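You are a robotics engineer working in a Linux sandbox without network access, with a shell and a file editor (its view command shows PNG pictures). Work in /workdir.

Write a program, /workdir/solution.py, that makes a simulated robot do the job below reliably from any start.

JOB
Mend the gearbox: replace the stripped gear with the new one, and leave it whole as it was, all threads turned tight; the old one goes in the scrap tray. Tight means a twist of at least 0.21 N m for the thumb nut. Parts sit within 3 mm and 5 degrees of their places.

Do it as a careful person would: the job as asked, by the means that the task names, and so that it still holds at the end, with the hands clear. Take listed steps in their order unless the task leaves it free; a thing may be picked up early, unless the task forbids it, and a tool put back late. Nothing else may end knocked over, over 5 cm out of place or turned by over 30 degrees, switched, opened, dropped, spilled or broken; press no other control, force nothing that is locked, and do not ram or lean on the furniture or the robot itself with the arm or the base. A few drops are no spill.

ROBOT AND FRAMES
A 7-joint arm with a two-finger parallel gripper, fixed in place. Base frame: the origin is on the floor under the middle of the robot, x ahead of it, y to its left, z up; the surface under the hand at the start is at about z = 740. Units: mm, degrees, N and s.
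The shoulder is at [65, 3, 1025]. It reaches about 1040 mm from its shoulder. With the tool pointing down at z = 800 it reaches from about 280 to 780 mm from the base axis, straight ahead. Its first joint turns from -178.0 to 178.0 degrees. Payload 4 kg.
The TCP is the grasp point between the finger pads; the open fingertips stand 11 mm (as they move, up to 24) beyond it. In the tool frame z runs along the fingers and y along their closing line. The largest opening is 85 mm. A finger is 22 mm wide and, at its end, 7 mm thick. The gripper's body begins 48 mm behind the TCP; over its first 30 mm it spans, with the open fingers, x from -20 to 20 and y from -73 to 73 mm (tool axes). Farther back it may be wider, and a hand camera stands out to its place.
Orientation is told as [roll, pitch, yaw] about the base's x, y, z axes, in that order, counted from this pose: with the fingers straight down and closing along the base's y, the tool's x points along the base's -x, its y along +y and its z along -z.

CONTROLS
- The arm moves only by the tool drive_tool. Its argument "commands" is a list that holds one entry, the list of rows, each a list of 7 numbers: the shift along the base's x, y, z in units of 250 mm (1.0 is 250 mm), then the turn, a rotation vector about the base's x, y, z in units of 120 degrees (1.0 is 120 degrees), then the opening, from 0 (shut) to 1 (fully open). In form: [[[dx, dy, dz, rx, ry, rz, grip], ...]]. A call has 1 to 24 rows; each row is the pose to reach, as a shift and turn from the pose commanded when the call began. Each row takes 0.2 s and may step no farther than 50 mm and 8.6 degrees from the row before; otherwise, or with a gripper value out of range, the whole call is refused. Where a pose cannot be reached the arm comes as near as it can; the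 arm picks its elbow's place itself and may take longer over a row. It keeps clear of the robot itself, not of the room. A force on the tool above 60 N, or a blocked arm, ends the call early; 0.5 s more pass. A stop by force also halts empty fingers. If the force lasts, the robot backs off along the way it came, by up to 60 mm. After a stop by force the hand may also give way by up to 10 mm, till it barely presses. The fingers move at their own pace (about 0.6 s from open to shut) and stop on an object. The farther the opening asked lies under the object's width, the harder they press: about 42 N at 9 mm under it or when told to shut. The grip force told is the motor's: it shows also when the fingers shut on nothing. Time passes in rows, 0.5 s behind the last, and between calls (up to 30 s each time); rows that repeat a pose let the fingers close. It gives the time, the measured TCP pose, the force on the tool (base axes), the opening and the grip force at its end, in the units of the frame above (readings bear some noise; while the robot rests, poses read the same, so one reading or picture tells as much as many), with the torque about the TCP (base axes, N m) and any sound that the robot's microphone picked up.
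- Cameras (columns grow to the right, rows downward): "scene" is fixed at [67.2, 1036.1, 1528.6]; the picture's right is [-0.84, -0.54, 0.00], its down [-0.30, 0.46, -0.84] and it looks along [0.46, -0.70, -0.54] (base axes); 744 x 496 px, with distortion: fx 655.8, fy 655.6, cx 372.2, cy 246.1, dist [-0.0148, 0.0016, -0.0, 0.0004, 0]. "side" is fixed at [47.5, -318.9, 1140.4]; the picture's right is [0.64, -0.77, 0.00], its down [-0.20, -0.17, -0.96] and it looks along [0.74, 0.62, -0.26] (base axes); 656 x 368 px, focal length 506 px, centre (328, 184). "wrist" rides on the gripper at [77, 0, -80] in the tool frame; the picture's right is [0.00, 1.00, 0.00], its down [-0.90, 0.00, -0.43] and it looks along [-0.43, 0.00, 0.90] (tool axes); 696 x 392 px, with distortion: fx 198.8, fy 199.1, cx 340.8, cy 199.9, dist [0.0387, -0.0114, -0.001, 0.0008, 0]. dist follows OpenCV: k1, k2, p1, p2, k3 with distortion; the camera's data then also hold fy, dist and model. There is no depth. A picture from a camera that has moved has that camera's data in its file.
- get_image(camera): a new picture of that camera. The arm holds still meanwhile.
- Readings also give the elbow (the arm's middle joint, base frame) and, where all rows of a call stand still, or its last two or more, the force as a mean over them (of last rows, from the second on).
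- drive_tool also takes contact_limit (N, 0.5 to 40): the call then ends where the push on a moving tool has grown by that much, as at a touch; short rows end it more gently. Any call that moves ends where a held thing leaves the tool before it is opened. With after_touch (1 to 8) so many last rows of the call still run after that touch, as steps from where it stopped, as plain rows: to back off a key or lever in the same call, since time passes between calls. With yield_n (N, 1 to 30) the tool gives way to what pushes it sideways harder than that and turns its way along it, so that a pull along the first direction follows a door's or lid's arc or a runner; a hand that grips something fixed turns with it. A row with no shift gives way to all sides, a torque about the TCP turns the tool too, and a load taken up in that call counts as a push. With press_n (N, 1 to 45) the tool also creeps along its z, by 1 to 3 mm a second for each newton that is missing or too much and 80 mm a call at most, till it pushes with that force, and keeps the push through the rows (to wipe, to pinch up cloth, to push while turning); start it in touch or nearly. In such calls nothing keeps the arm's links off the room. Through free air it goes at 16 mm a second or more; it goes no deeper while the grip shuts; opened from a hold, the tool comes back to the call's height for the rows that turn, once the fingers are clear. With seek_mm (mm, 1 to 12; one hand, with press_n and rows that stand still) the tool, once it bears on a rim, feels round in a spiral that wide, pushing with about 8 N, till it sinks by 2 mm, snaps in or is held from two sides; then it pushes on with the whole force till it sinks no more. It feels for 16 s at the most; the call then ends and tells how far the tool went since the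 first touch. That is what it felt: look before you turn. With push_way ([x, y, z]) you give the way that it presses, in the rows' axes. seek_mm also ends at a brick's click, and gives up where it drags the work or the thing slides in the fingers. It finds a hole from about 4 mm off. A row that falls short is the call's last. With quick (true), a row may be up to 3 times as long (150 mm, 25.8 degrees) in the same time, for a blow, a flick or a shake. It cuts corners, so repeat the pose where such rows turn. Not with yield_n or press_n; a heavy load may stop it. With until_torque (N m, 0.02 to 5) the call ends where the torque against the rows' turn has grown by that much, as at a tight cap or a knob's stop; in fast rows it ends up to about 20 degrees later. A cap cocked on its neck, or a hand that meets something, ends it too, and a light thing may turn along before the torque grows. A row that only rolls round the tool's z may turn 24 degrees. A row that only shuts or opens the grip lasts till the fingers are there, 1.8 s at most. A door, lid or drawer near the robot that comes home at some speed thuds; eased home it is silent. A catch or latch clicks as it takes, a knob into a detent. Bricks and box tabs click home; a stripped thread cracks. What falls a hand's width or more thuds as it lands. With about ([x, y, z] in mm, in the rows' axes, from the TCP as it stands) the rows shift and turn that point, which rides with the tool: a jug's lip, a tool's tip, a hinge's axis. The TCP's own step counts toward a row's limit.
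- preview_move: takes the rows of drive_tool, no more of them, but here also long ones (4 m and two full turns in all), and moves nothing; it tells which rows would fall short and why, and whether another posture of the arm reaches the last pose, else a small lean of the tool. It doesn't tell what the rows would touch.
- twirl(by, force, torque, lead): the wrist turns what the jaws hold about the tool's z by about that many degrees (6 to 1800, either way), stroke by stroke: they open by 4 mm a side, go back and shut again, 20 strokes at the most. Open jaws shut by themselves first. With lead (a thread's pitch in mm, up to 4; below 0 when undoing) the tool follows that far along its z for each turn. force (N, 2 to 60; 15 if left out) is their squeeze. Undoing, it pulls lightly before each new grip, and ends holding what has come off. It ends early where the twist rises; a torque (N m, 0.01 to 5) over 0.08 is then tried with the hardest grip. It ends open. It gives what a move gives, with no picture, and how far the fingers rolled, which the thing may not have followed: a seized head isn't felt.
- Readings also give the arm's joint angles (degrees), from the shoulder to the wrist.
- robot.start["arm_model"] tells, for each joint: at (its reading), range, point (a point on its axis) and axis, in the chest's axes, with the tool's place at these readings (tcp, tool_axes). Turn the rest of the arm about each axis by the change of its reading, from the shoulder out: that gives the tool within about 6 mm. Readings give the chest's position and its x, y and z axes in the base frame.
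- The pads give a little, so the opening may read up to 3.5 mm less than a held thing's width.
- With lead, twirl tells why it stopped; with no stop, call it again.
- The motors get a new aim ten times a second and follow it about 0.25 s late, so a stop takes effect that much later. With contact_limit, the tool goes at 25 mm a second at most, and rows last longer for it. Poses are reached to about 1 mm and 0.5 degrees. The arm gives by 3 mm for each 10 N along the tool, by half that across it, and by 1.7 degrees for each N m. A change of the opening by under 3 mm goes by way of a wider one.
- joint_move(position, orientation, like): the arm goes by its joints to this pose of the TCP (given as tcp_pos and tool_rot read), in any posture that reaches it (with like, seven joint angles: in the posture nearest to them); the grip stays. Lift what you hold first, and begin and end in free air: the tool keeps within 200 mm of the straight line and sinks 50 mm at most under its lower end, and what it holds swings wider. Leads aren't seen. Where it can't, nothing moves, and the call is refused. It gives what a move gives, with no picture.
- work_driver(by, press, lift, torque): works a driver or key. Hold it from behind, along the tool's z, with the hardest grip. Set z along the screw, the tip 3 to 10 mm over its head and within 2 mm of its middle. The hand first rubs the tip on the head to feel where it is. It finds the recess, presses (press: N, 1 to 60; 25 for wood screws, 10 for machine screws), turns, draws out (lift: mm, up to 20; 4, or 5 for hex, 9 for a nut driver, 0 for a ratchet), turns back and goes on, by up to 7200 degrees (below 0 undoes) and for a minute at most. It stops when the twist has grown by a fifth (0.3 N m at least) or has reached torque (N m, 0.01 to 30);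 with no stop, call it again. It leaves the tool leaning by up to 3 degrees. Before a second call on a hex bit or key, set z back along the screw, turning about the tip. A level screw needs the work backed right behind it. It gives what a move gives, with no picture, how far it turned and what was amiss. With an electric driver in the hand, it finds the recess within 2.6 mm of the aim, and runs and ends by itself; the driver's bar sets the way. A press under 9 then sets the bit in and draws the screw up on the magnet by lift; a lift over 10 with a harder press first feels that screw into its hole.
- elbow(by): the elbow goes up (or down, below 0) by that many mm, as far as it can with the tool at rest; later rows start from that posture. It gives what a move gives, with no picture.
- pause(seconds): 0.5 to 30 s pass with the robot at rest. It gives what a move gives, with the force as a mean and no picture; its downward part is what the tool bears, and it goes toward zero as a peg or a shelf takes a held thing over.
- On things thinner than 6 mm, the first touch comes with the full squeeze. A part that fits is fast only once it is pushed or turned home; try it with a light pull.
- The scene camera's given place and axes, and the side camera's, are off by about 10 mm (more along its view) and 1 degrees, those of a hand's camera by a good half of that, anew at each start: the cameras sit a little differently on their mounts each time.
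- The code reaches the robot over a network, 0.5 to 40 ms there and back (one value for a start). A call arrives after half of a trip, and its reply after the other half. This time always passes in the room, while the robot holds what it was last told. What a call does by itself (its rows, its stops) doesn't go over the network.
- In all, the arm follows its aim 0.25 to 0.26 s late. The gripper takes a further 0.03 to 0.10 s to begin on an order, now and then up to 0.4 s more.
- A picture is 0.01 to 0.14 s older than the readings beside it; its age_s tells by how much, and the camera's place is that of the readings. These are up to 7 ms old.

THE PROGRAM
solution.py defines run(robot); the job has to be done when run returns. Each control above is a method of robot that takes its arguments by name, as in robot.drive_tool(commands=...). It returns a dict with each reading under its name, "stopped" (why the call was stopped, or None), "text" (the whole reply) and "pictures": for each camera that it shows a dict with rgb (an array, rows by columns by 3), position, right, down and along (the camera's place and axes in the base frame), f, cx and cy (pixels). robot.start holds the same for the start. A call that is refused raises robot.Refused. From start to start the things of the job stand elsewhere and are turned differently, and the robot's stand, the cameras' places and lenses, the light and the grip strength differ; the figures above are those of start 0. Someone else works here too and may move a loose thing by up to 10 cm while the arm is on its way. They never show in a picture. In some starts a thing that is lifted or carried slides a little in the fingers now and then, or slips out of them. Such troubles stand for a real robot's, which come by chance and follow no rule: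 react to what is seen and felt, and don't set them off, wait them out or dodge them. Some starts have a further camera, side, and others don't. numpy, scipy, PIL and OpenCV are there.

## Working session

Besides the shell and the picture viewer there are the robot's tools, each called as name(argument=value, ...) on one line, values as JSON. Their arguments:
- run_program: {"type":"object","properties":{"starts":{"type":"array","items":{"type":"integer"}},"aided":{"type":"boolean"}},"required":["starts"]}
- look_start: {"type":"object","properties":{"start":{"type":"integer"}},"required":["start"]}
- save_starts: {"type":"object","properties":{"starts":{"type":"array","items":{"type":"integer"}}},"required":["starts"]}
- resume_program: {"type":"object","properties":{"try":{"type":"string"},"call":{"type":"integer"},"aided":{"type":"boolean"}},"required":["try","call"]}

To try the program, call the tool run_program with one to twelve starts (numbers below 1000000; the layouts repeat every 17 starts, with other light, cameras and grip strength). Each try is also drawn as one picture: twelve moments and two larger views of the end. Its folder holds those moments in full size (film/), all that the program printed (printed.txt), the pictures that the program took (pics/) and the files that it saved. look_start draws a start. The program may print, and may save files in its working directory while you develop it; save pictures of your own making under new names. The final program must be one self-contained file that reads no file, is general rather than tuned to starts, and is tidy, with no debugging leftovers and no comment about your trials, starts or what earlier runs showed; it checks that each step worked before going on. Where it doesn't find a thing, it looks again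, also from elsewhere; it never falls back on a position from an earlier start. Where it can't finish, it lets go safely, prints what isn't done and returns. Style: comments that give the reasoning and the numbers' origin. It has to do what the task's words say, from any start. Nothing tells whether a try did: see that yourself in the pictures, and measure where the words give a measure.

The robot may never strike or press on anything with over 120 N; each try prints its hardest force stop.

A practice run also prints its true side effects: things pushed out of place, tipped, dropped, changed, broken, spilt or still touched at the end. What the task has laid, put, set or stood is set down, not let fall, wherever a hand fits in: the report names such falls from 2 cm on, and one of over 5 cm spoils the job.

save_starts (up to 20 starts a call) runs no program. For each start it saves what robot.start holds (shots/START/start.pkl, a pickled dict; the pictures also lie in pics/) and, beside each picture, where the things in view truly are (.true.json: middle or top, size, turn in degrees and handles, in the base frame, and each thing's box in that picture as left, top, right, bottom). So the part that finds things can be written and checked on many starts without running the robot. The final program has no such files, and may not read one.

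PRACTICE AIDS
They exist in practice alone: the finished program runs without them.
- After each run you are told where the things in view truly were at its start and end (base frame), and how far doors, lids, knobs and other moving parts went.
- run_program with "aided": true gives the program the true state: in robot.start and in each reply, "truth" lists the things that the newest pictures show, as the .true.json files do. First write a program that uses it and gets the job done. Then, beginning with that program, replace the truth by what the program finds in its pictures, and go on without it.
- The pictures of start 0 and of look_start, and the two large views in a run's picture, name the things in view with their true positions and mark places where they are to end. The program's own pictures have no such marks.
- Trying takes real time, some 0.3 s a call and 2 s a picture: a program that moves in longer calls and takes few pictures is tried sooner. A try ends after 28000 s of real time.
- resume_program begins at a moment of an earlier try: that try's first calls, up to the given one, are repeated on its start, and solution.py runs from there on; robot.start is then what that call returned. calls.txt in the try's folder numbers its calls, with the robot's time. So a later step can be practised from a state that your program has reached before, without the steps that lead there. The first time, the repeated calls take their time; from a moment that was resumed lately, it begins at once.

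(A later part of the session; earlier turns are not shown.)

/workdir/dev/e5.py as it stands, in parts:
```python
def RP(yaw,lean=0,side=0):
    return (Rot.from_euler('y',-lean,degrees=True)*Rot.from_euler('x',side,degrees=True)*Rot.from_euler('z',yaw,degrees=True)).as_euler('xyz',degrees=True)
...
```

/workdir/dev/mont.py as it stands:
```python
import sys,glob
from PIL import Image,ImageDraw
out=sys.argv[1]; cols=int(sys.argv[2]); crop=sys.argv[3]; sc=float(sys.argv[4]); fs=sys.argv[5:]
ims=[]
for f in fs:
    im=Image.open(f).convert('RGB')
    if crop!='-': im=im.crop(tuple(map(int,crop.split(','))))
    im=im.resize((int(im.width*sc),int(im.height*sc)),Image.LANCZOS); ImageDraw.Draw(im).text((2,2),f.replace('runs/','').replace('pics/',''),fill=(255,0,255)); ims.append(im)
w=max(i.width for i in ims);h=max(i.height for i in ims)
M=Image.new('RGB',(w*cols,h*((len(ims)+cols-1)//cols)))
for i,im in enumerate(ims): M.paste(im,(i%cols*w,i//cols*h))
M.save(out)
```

```bash
cd /workdir; python3 dev/mont.py pics/a.png 3 - 0.85 $(for s in 1 5 7 8 14 15; do ls runs/006_start$s/pics/*wrist.png | sed -n '2p;4p;11p'; done)
```

```text
(no output)
```

View /workdir/pics/a.png

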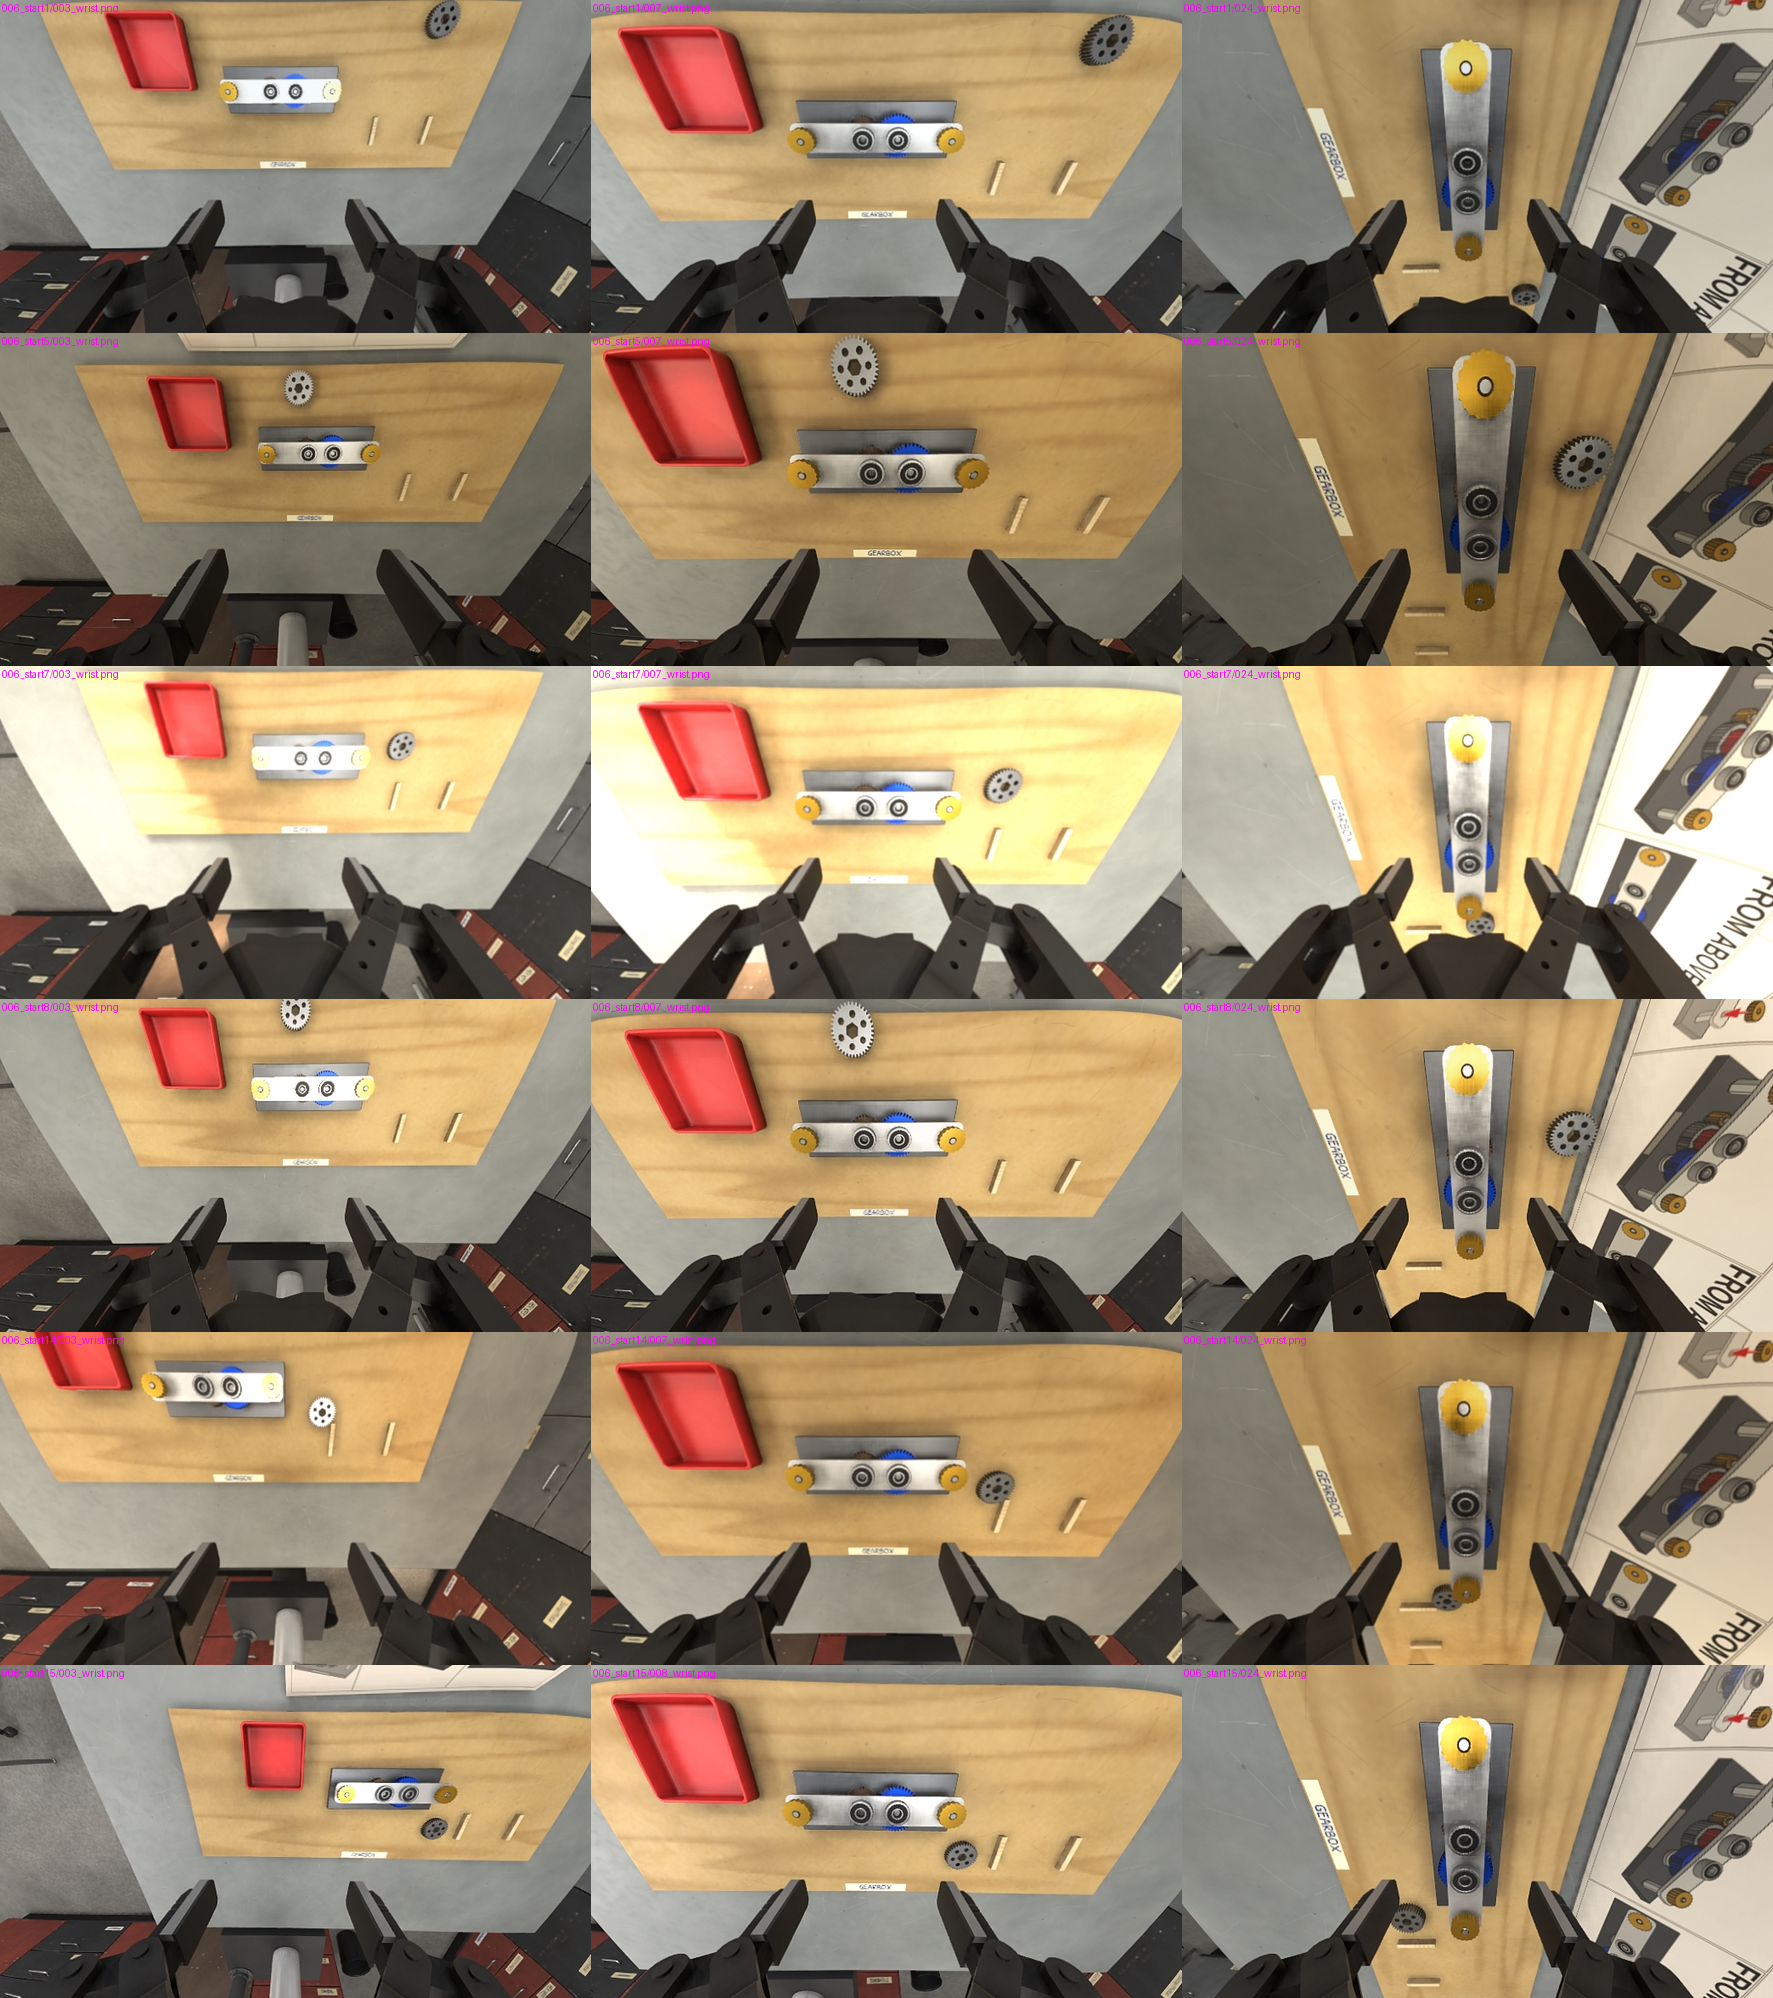

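```bash
cd /workdir; cat > dev/v0.py <<'E'
import numpy as np, cv2, pickle
from scipy.spatial.transform import Rotation as Rot
from scipy.optimize import least_squares, minimize
from scipy import ndimage
DOWN=np.diag([-1.,1,-1])
def T(R=np.eye(3),t=(0,0,0)):
    M=np.eye(4); M[:3,:3]=R; M[:3,3]=t; return M
def dT(p): return T(Rot.from_rotvec(p[3:],degrees=True).as_matrix(),p[:3])
class V:
    def __init__(s,k,r):
        p=r['pictures']['wrist']; s.p=p; s.rgb=p['rgb'].astype(np.float32); s.truth=r.get('truth'); s.gap=k.get('gap')
        s.tool=T(Rot.from_euler('xyz',k['pose'][1],degrees=True).as_matrix()@DOWN,k['pose'][0])
        u,_,vt=np.linalg.svd(np.array([p['right'],p['down'],p['along']]).T); s.nom=T(u@vt,p['position']); s.cam=s.nom
    def proj(s,P,cam=None):
        cam=s.cam if cam is None else cam
        q=(P-cam[:3,3])@cam[:3,:3]; x=q[...,0]/q[...,2]; y=q[...,1]/q[...,2]; k1,k2,p1,p2,k3=s.p['dist']; r2=x*x+y*y; f=1+k1*r2+k2*r2*r2
        return np.stack([(x*f+2*p1*x*y+p2*(r2+2*x*x))*s.p['f']+s.p['cx'],(y*f+p1*(r2+2*y*y)+2*p2*x*y)*s.p['fy']+s.p['cy']],-1)
    def samp(s,P):
        uv=s.proj(P); return np.stack([ndimage.map_coordinates(s.rgb[...,c],[uv[...,1],uv[...,0]],order=1,mode='nearest') for c in range(3)],-1)
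    def rect(s,c,half,res):
        g=np.arange(-half,half+1e-6,res); X,Y=np.meshgrid(g,g); P=np.stack([c[0]-Y,c[1]-X,0*X+c[2]],-1); uv=s.proj(P).astype(np.float32)
        return cv2.remap(s.rgb,uv[...,0],uv[...,1],cv2.INTER_CUBIC).clip(0,255).astype(np.uint8)
def views(run): return [V(k,r) for n,k,r in pickle.load(open(f'runs/{run}/log.pkl','rb')) if n=='get_image' and k['camera']=='wrist']
def tr(v,n): return [o for o in v.truth if o['name']==n]
g=np.arange(-13,13.01,0.5); X,Y=np.meshgrid(g,g); Rr=np.hypot(X,Y); m=(Rr<12.5)&(Rr>4.5); RP=np.stack([X[m],Y[m],0*X[m]],-1)
B=np.stack([np.clip(1-abs(Rr[m]-r)/1.0,0,1) for r in np.arange(4.5,12.6,1.0)],-1); Q=np.linalg.qr(B)[0]
def ring(v,c):
    def f(d):
        I=v.samp(RP+c+(d[0],d[1],0)).mean(-1); I-=I.mean(); return (I-Q@(Q.T@I))/np.linalg.norm(I)
    best=min(((np.sum(f((a,b))**2),a,b) for a in np.arange(-12,13,1.5) for b in np.arange(-12,13,1.5)))
    r=least_squares(f,best[1:],diff_step=None,x_scale=1,jac=lambda d:np.stack([(f(d+e)-f(d-e))/.2 for e in np.eye(2)*.1],1))
    return c+(*r.x,0),2*r.cost
E
cat > dev/t1.py <<'E'
import sys; sys.path.insert(0,'dev')
from v0 import *
np.set_printoptions(precision=2,suppress=True,linewidth=200)
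out={}
for s in (1,3,5,7,8,10,14,15):
    vs=views(f'006_start{s}'); c=np.array(tr(vs[0],'gearbox cover')[0]['centre']); c[2]=810
    mount=np.mean([np.linalg.inv(v.tool)@v.nom for v in vs],0)
    obs=[]
    for v in vs[2:12]:
        for i,u in enumerate((16,-25.5)):
            p,e=ring(v,c+(0,u,0))
            if e<0.3: obs.append((v,i,v.proj(p)))
    for mode in ('cam','tool'):
        def f(x):
            return np.concatenate([v.proj(c+(0,(16,-25.5)[i],0)+x[6+3*i:9+3*i],(v.nom if mode=='cam' else v.tool@mount)@dT(x[:6]))-uv for v,i,uv in obs])
        r=least_squares(f,np.zeros(12)); sd=np.sqrt(np.diag(np.linalg.inv(r.jac.T@r.jac)))*np.std(r.fun)
        print(s,mode,len(obs),r.x,'rms %.3f'%np.std(r.fun))
        if mode=='cam': out[s]=r.x[:6]
print(sd,mount); pickle.dump(out,open('dev/mounts.pkl','wb'))
E
python3 dev/t1.py
```

```text
1 cam 20 [ 2.83  2.53 -2.65 -0.13  0.39  0.7  -0.08  0.92 -2.23 -0.44  0.38 -2.41] rms 0.204
1 tool 20 [ 2.48  1.74 -3.29 -0.39  0.59  0.28  0.    0.74 -2.2  -0.06 -0.02 -2.36] rms 0.140
3 cam 20 [ 1.59 -5.25 -3.38 -0.08 -0.45  0.54  0.45  0.31 -1.94  0.22  0.06 -2.29] rms 0.161
3 tool 20 [-0.48 -5.5  -5.01 -0.15  0.17  0.25  0.03  0.63 -1.66  0.11  0.04 -1.91] rms 0.142
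5 cam 20 [-5.99 -2.71 19.91 -0.46 -0.49  0.44 -0.05  0.91 -1.54 -0.42  0.43 -1.74] rms 0.175
5 tool 20 [-6.37 -2.13 19.91 -0.51 -0.31 -0.06 -0.19  0.64 -0.32 -0.21  0.43 -0.56] rms 0.149
7 cam 19 [  1.99   9.25 -12.51   0.12   0.23  -0.01  -0.09   0.06  -1.68  -0.01  -0.21  -1.77] rms 0.143
7 tool 19 [  1.97   9.65 -13.25   0.2    0.19   0.08   0.02   0.39  -0.74   0.03   0.14  -0.78] rms 0.090
8 cam 20 [ 4.06  1.45 -4.11 -0.69 -0.32  0.28  0.25  0.72 -2.03  0.02  0.23 -2.15] rms 0.198
8 tool 20 [ 3.79  1.4  -5.16 -0.86 -0.25  0.31  0.14  0.65 -1.   -0.1   0.08 -1.13] rms 0.123
10 cam 20 [-1.74 -0.5  -3.91 -0.87 -0.03  0.2   0.27  0.92 -2.16  0.24  0.14 -2.45] rms 0.341
10 tool 20 [-2.77 -0.17 -3.91 -0.9   0.32 -0.    0.01  0.63 -1.55  0.18  0.03 -1.67] rms 0.368
14 cam 20 [ 4.89 -4.7   4.73 -0.7  -0.26  0.3   0.35  0.8  -2.53 -0.1   0.17 -2.85] rms 0.307
14 tool 20 [ 4.53 -3.56  3.86 -0.6  -0.11  0.02  0.09  0.27 -1.12 -0.13 -0.26 -1.45] rms 0.280
15 cam 20 [ 5.48 -6.65  5.22  0.17 -0.08 -0.14  0.45  0.26 -3.4  -0.2  -0.57 -3.56] rms 0.231
15 tool 20 [ 4.36 -5.71  4.19  0.36  0.19 -0.59 -0.01  0.67 -2.19 -0.29 -0.06 -2.39] rms 0.171
[0.42 0.66 0.46 0.17 0.14 0.15 0.07 0.1  0.39 0.1  0.16 0.37] [[ -0.    -0.9   -0.43  76.77]
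 [  1.    -0.    -0.     0.16]
 [ -0.    -0.43   0.9  -79.36]
 [  0.     0.     0.     1.  ]]
```

```bash
cd /workdir; cat > dev/t2.py <<'E'
import sys; sys.path.insert(0,'dev')
from v0 import *
np.set_printoptions(precision=2,suppress=True,linewidth=200)
vs=views('004_start2'); c=np.array([640,-90,808.5]); mount=np.mean([np.linalg.inv(v.tool)@v.nom for v in vs],0)
obs=[]
for j in (0,1,2,3,4,5):
    v=vs[j]; v.cam=v.tool@mount@dT([0,0,15,0,0,0])
    for u in (16.5,-25.4):
        uv=v.proj(c+(0,u,0))
        if not(20<uv[1]<330): continue
        p,e=ring(v,c+(0,u,0))
        if e<0.3: obs.append((v,u,v.proj(p)))
f=lambda x:np.concatenate([v.proj(c+(0,u,0),v.tool@mount@dT(x))-uv for v,u,uv in obs]+[x[3:]*.3])
r=least_squares(f,np.zeros(6),loss='soft_l1',f_scale=.2); print(len(obs),r.x,np.std(r.fun))
pickle.dump(mount@dT(r.x),open('dev/mount2.pkl','wb'))
for v in vs: v.cam=v.tool@mount@dT(r.x)
ims=[]
def spec(v,c,r):
    a=np.linspace(0,2*np.pi,720,endpoint=False); I=v.samp(np.array(c)+np.stack([-r*np.sin(a),r*np.cos(a),0*a],-1)); F=np.fft.rfft(I,axis=0); A=np.linalg.norm(F,axis=1); k=9+np.argsort(-A[9:60])[:3]; return k,A[k].round()
for j,c,h,rr in ((9,(640,-73.5,794),32,14),(9,(640,-115.4,794),32,25.5),(13,(640,-73.5,782),40,21.5),(15,(546,-118,763.5),32,25.5),(15,(547,-49,763.5),32,14),(7,(639,-301,763.5),32,21.5),(12,(547,15,765.5),32,14.5),(18,(544,132,763.5),32,21.5),(20,(640,-73.5,794),32,10),(22,(640,-90,763.5),120,10),(19,(640,-44,782),32,7),(7,(552,-334,766),120,10)):
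    im=vs[j].rect(c,h,h/220); print(j,c,spec(vs[j],c,rr))
    st=10 if h<50 else 20
    for a in np.arange(-(h//st)*st,h,st):
        for b in np.arange(-(h//st)*st,h,st): cv2.circle(im,(int(round(220+a*220/h)),int(round(220+b*220/h))),1,(0,255,0),-1)
    ims.append(im)
cv2.imwrite('pics/a.png',np.vstack([np.hstack(ims[i:i+4]) for i in (0,4,8)])[...,::-1])
E
python3 dev/t2.py
```

```text
7 [-1.78 -1.74  5.51 -0.48  0.21  0.29] 0.1200876828893116
9 (640, -73.5, 794) (array([24, 23, 19]), array([10041.,  4090.,  2036.], dtype=float32))
9 (640, -115.4, 794) (array([42, 10, 11]), array([3851., 2022., 1864.], dtype=float32))
13 (640, -73.5, 782) (array([37, 35, 36]), array([3101., 2781., 2116.], dtype=float32))
15 (546, -118, 763.5) (array([41, 42, 43]), array([2021., 1609., 1034.], dtype=float32))
15 (547, -49, 763.5) (array([24, 23, 12]), array([3683., 2354., 1392.], dtype=float32))
7 (639, -301, 763.5) (array([36, 35, 37]), array([5701., 3616., 2695.], dtype=float32))
12 (547, 15, 765.5) (array([18, 19, 11]), array([2969., 1665., 1383.], dtype=float32))
18 (544, 132, 763.5) (array([36, 35, 34]), array([2382., 1583., 1358.], dtype=float32))
20 (640, -73.5, 794) (array([24, 23, 19]), array([3304., 2350., 2155.], dtype=float32))
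22 (640, -90, 763.5) (array([11, 12, 10]), array([4095., 3428., 3428.], dtype=float32))
19 (640, -44, 782) (array([10, 14, 12]), array([8470., 6199., 5469.], dtype=float32))
7 (552, -334, 766) (array([10, 11,  9]), array([3485., 3411., 1917.], dtype=float32))
```

View /workdir/pics/a.png

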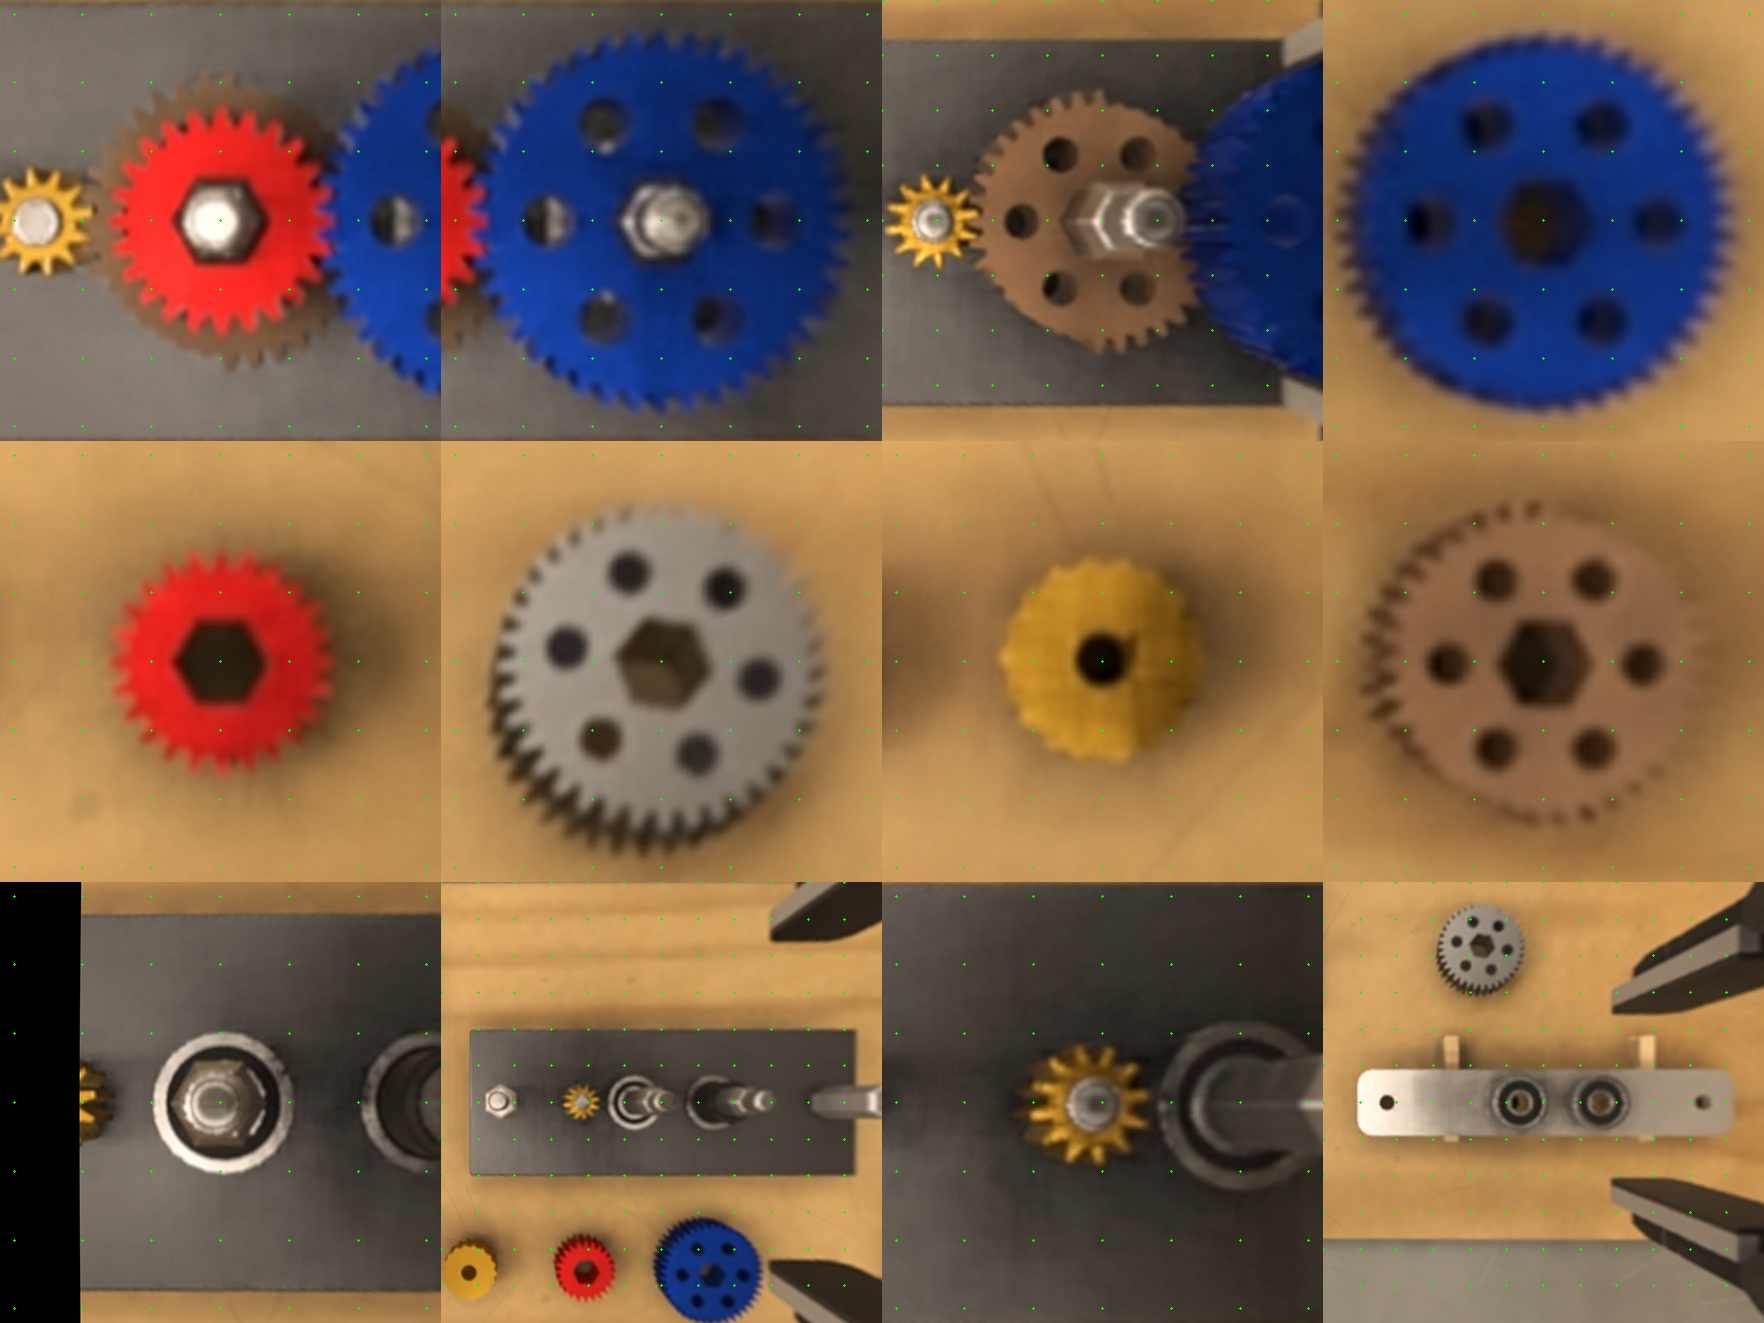

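```bash
cd /workdir; cat > dev/t3.py <<'E'
import sys; sys.path.insert(0,'dev')
from v0 import *
from scipy.special import ndtr
np.set_printoptions(precision=2,suppress=True,linewidth=220)
g=np.arange(-8,8.01,0.4); X,Y=np.meshgrid(g,g); R2=np.hypot(X,Y); m=(R2<7.5); NP=np.stack([X[m],Y[m],0*X[m]],-1)
Q2=np.linalg.qr(np.stack([np.clip(1-abs(R2[m]-r)/.75,0,1) for r in np.arange(0,7.6,.75)]+[X[m],Y[m]],-1))[0]
def nut(v,c):
    def f(d):
        I=v.samp(NP+c+(d[0],d[1],0)); I-=I.mean(0); return (I-Q2@(Q2.T@I)).ravel()/np.linalg.norm(I)
    r=least_squares(f,[0,0],jac=lambda d:np.stack([(f(d+e)-f(d-e))/.2 for e in np.eye(2)*.1],1)); return c+(*r.x,0),2*r.cost
g=np.arange(-19,19.01,0.5); X,Y=np.meshgrid(g,g); m=np.hypot(X,Y)<19.5; GP=np.stack([X[m],Y[m],0*X[m]],-1); GZ=X[m]+1j*Y[m]
for s in (1,3,5,7,8,10,14,15):
    vs=views(f'006_start{s}'); c=np.array(tr(vs[0],'gearbox cover')[0]['centre']); c[2]=0
    mount=np.mean([np.linalg.inv(v.tool)@v.nom for v in vs],0); x0=pickle.load(open('dev/mounts.pkl','rb'))[s]
    P0=np.array([(0,16.5,808.5),(0,-25.4,808.5),(0,86,815),(0,-86,815)]); obs=[]
    for j,v in enumerate(vs[2:12]):
        v.cam=v.tool@mount@dT(x0)
        for i in range(4):
            p,e=(ring if i<2 else nut)(v,c+P0[i])
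            if e<0.35: obs.append((v,i,v.proj(p),j))
    f=lambda x:np.concatenate([v.proj(c+P0[i]+x[6+3*i:9+3*i],v.tool@mount@dT(x[:6]))-uv for v,i,uv,j in obs])
    r=least_squares(f,np.zeros(18),loss='soft_l1',f_scale=.2); res=np.linalg.norm(r.fun.reshape(-1,2),axis=1)
    print(s,len(obs),(P0+r.x[6:].reshape(4,3)).ravel(),'by feat',np.array([np.mean([e for e,o in zip(res,obs) if o[1]==i]) for i in range(4)]),'by view',np.array([np.mean([e for e,o in zip(res,obs) if o[3]==i]) for i in range(10)]))
    for v in vs: v.cam=v.tool@mount@dT(r.x[:6])
    G=tr(vs[13],'new gear')[0]; use=[v for v in vs[1:14] if np.linalg.norm(v.proj(np.array(G['centre']))-(341,130))<130]
    def f(x):
        out=[]
        hol=sum(ndtr((x[5]-abs(GZ-x[4]*np.exp(1j*k*np.pi/3)))/.6) for k in range(6)); bore=ndtr((x[6]-np.max([(GZ*np.exp(1j*(k+.5)*np.pi/3)).real for k in range(6)],0))/.6)
        Qg=np.linalg.qr(np.stack([hol,bore,1+0*hol,GZ.real,GZ.imag],-1))[0]
        for v in use:
            I=v.samp(GP@Rot.from_euler('z',x[3],degrees=True).as_matrix().T+x[:3]).mean(-1); I-=I.mean(); out.append((I-Qg@(Qg.T@I))/np.linalg.norm(I))
        return np.concatenate(out)
    q=least_squares(f,[*G['centre'][:2],763.7,G['yaw'],14.1,3.1,6.3],jac=lambda d:np.stack([(f(d+e)-f(d-e))/.2 for e in np.eye(7)*.1],1))
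    print('   gear',len(use),q.x-[*G['centre'][:2],0,G['yaw'],0,0,0],'ring above gear top %.2f'%(808.5+r.x[8]/2+r.x[11]/2-q.x[2]))
    an=np.linspace(0,6.28,24); rg=lambda r:np.stack([r*np.cos(an),r*np.sin(an),0*an],-1)
    v=vs[2]; col=lambda v,P:np.median(v.samp(P),0)
    print('   plate',col(v,c+(32,0,764)+rg(3)*(1,20,0)).round(),'wood',col(v,c+(-90,0,751)+rg(20)).round(),'table',col(v,c+(-200,0,740)+rg(15)).round(),'nut',col(vs[5],c+P0[2]+rg(9)).round(),col(vs[9],c+P0[2]+rg(9)).round(),'gear',col(vs[13],q.x[:3]+rg(19)).round(),col(vs[14],q.x[:3]+rg(19)).round(),'blue',col(v,c+(23,-25,794)+rg(1)).round())
E
python3 dev/t3.py
```

```text
1 36 [ -0.01  16.69 808.33  -0.17 -25.41 808.19   0.15  86.35 814.5   -0.13 -86.38 814.8 ] by feat [0.18 0.19 0.32 0.63] by view [0.12 0.16 0.36 0.22 0.29 1.01 0.35 0.31 0.11 0.09]
   gear 5 [  0.1   -0.09 763.67  -0.05  14.2    3.12   6.4 ] ring above gear top 44.58
   plate [127. 130. 134.] wood [201. 170. 115.] table [145. 148. 142.] nut [217. 171.  63.] [226. 202.  92.] gear [104. 106. 108.] [124. 120.  88.] blue [ 39. 100. 250.]
3 36 [  0.03  16.59 808.84   0.01 -25.41 808.53   0.01  86.07 815.06  -0.09 -86.55 814.32] by feat [0.21 0.17 0.92 0.49] by view [0.1  1.78 0.32 0.24 0.19 0.77 0.17 0.16 0.22 0.16]
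   gear 11 [  0.16   0.13 763.69  -0.06  14.19   3.03   6.24] ring above gear top 45.00
   plate [106. 102.  96.] wood [177. 140.  84.] table [125. 119. 105.] nut [210. 155.  49.] [249. 192.  62.] gear [111. 107.  99.] [123.  98.  61.] blue [ 26.  73. 183.]
5 33 [ -0.16  16.61 809.53  -0.27 -25.03 809.22  -0.    85.22 816.08  -0.39 -85.68 815.19] by feat [0.18 0.16 0.32 0.29] by view [0.1  0.54 0.32 0.16 0.05 0.15 0.25 0.15 0.24 0.21]
   gear 10 [ -0.6   -0.11 763.92   0.01  14.11   3.15   6.36] ring above gear top 45.46
   plate [106. 104.  96.] wood [178. 142.  86.] table [123. 119. 105.] nut [237. 179.  61.] [178. 132.  37.] gear [90. 87. 80.] [100.  84.  54.] blue [ 25.  71. 181.]
7 39 [ -0.01  16.58 808.79   0.03 -25.54 808.6   -0.15  86.28 815.33   0.16 -86.69 813.7 ] by feat [0.18 0.2  0.37 0.66] by view [0.27 0.34 0.22 0.27 0.48 0.59 0.38 0.32 0.39 0.23]
   gear 4 [  0.07   0.22 763.76   0.49  14.22   2.87   6.03] ring above gear top 44.94
   plate [184. 182. 178.] wood [255. 237. 157.] table [209. 207. 191.] nut [255. 203.  69.] [255. 254. 167.] gear [232. 231. 223.] [237. 193. 124.] blue [ 68. 142. 255.]
8 37 [  0.11  16.58 809.62  -0.17 -25.25 809.49   0.54  85.76 815.85  -0.47 -85.85 815.91] by feat [0.15 0.18 0.26 0.22] by view [0.28 0.24 0.08 0.21 0.1  0.22 0.23 0.2  0.26 0.16]
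   gear 11 [  0.1    0.39 764.54  -0.17  14.15   3.15   6.39] ring above gear top 45.02
   plate [148. 146. 143.] wood [215. 177. 118.] table [156. 153. 141.] nut [197. 150.  49.] [251. 238. 132.] gear [133. 131. 127.] [141. 113.  78.] blue [ 56. 114. 246.]
10 35 [  0.11  16.67 808.51  -0.   -25.51 808.24   0.06  86.39 813.88   0.23 -86.66 814.82] by feat [0.48 0.48 0.5  0.66] by view [0.69 0.5  0.65 0.2  0.52 0.87 0.19 0.12 0.74 0.64]
   gear 4 [  0.27  -0.26 764.46  -0.18  14.13   3.15   6.32] ring above gear top 43.91
   plate [124. 118. 115.] wood [193. 150.  95.] table [143. 134. 120.] nut [214. 158.  52.] [231. 198.  88.] gear [108. 102.  98.] [116. 109.  74.] blue [ 32.  82. 210.]
14 34 [  0.04  16.22 809.1   -0.05 -25.7  808.77   0.19  85.32 815.73   0.01 -86.55 815.02] by feat [0.33 0.29 0.45 0.19] by view [0.29 0.14 0.18 0.19 0.07 0.22 0.7  0.51 1.01 0.13]
   gear 3 [  0.4   -0.39 764.43  -0.33  14.13   3.07   6.23] ring above gear top 44.50
   plate [121. 117. 112.] wood [201. 161. 100.] table [148. 142. 126.] nut [244. 185.  64.] [229. 178.  59.] gear [164. 158. 150.] [177. 141.  88.] blue [ 30.  83. 210.]
15 34 [ -0.05  16.6  808.18  -0.27 -25.44 807.9    0.25  86.11 814.5   -0.49 -86.42 814.46] by feat [0.21 0.24 1.29 0.16] by view [0.37 1.97 0.25 0.28 0.29 0.67 0.25 0.2  0.07 0.3 ]
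   gear 3 [  0.12  -0.03 763.71  -0.18  14.18   3.18   6.37] ring above gear top 44.33
   plate [123. 124. 128.] wood [217. 181. 123.] table [158. 158. 154.] nut [228. 177.  68.] [254. 204.  69.] gear [168. 169. 171.] [165. 136.  89.] blue [ 34.  97. 252.]
```

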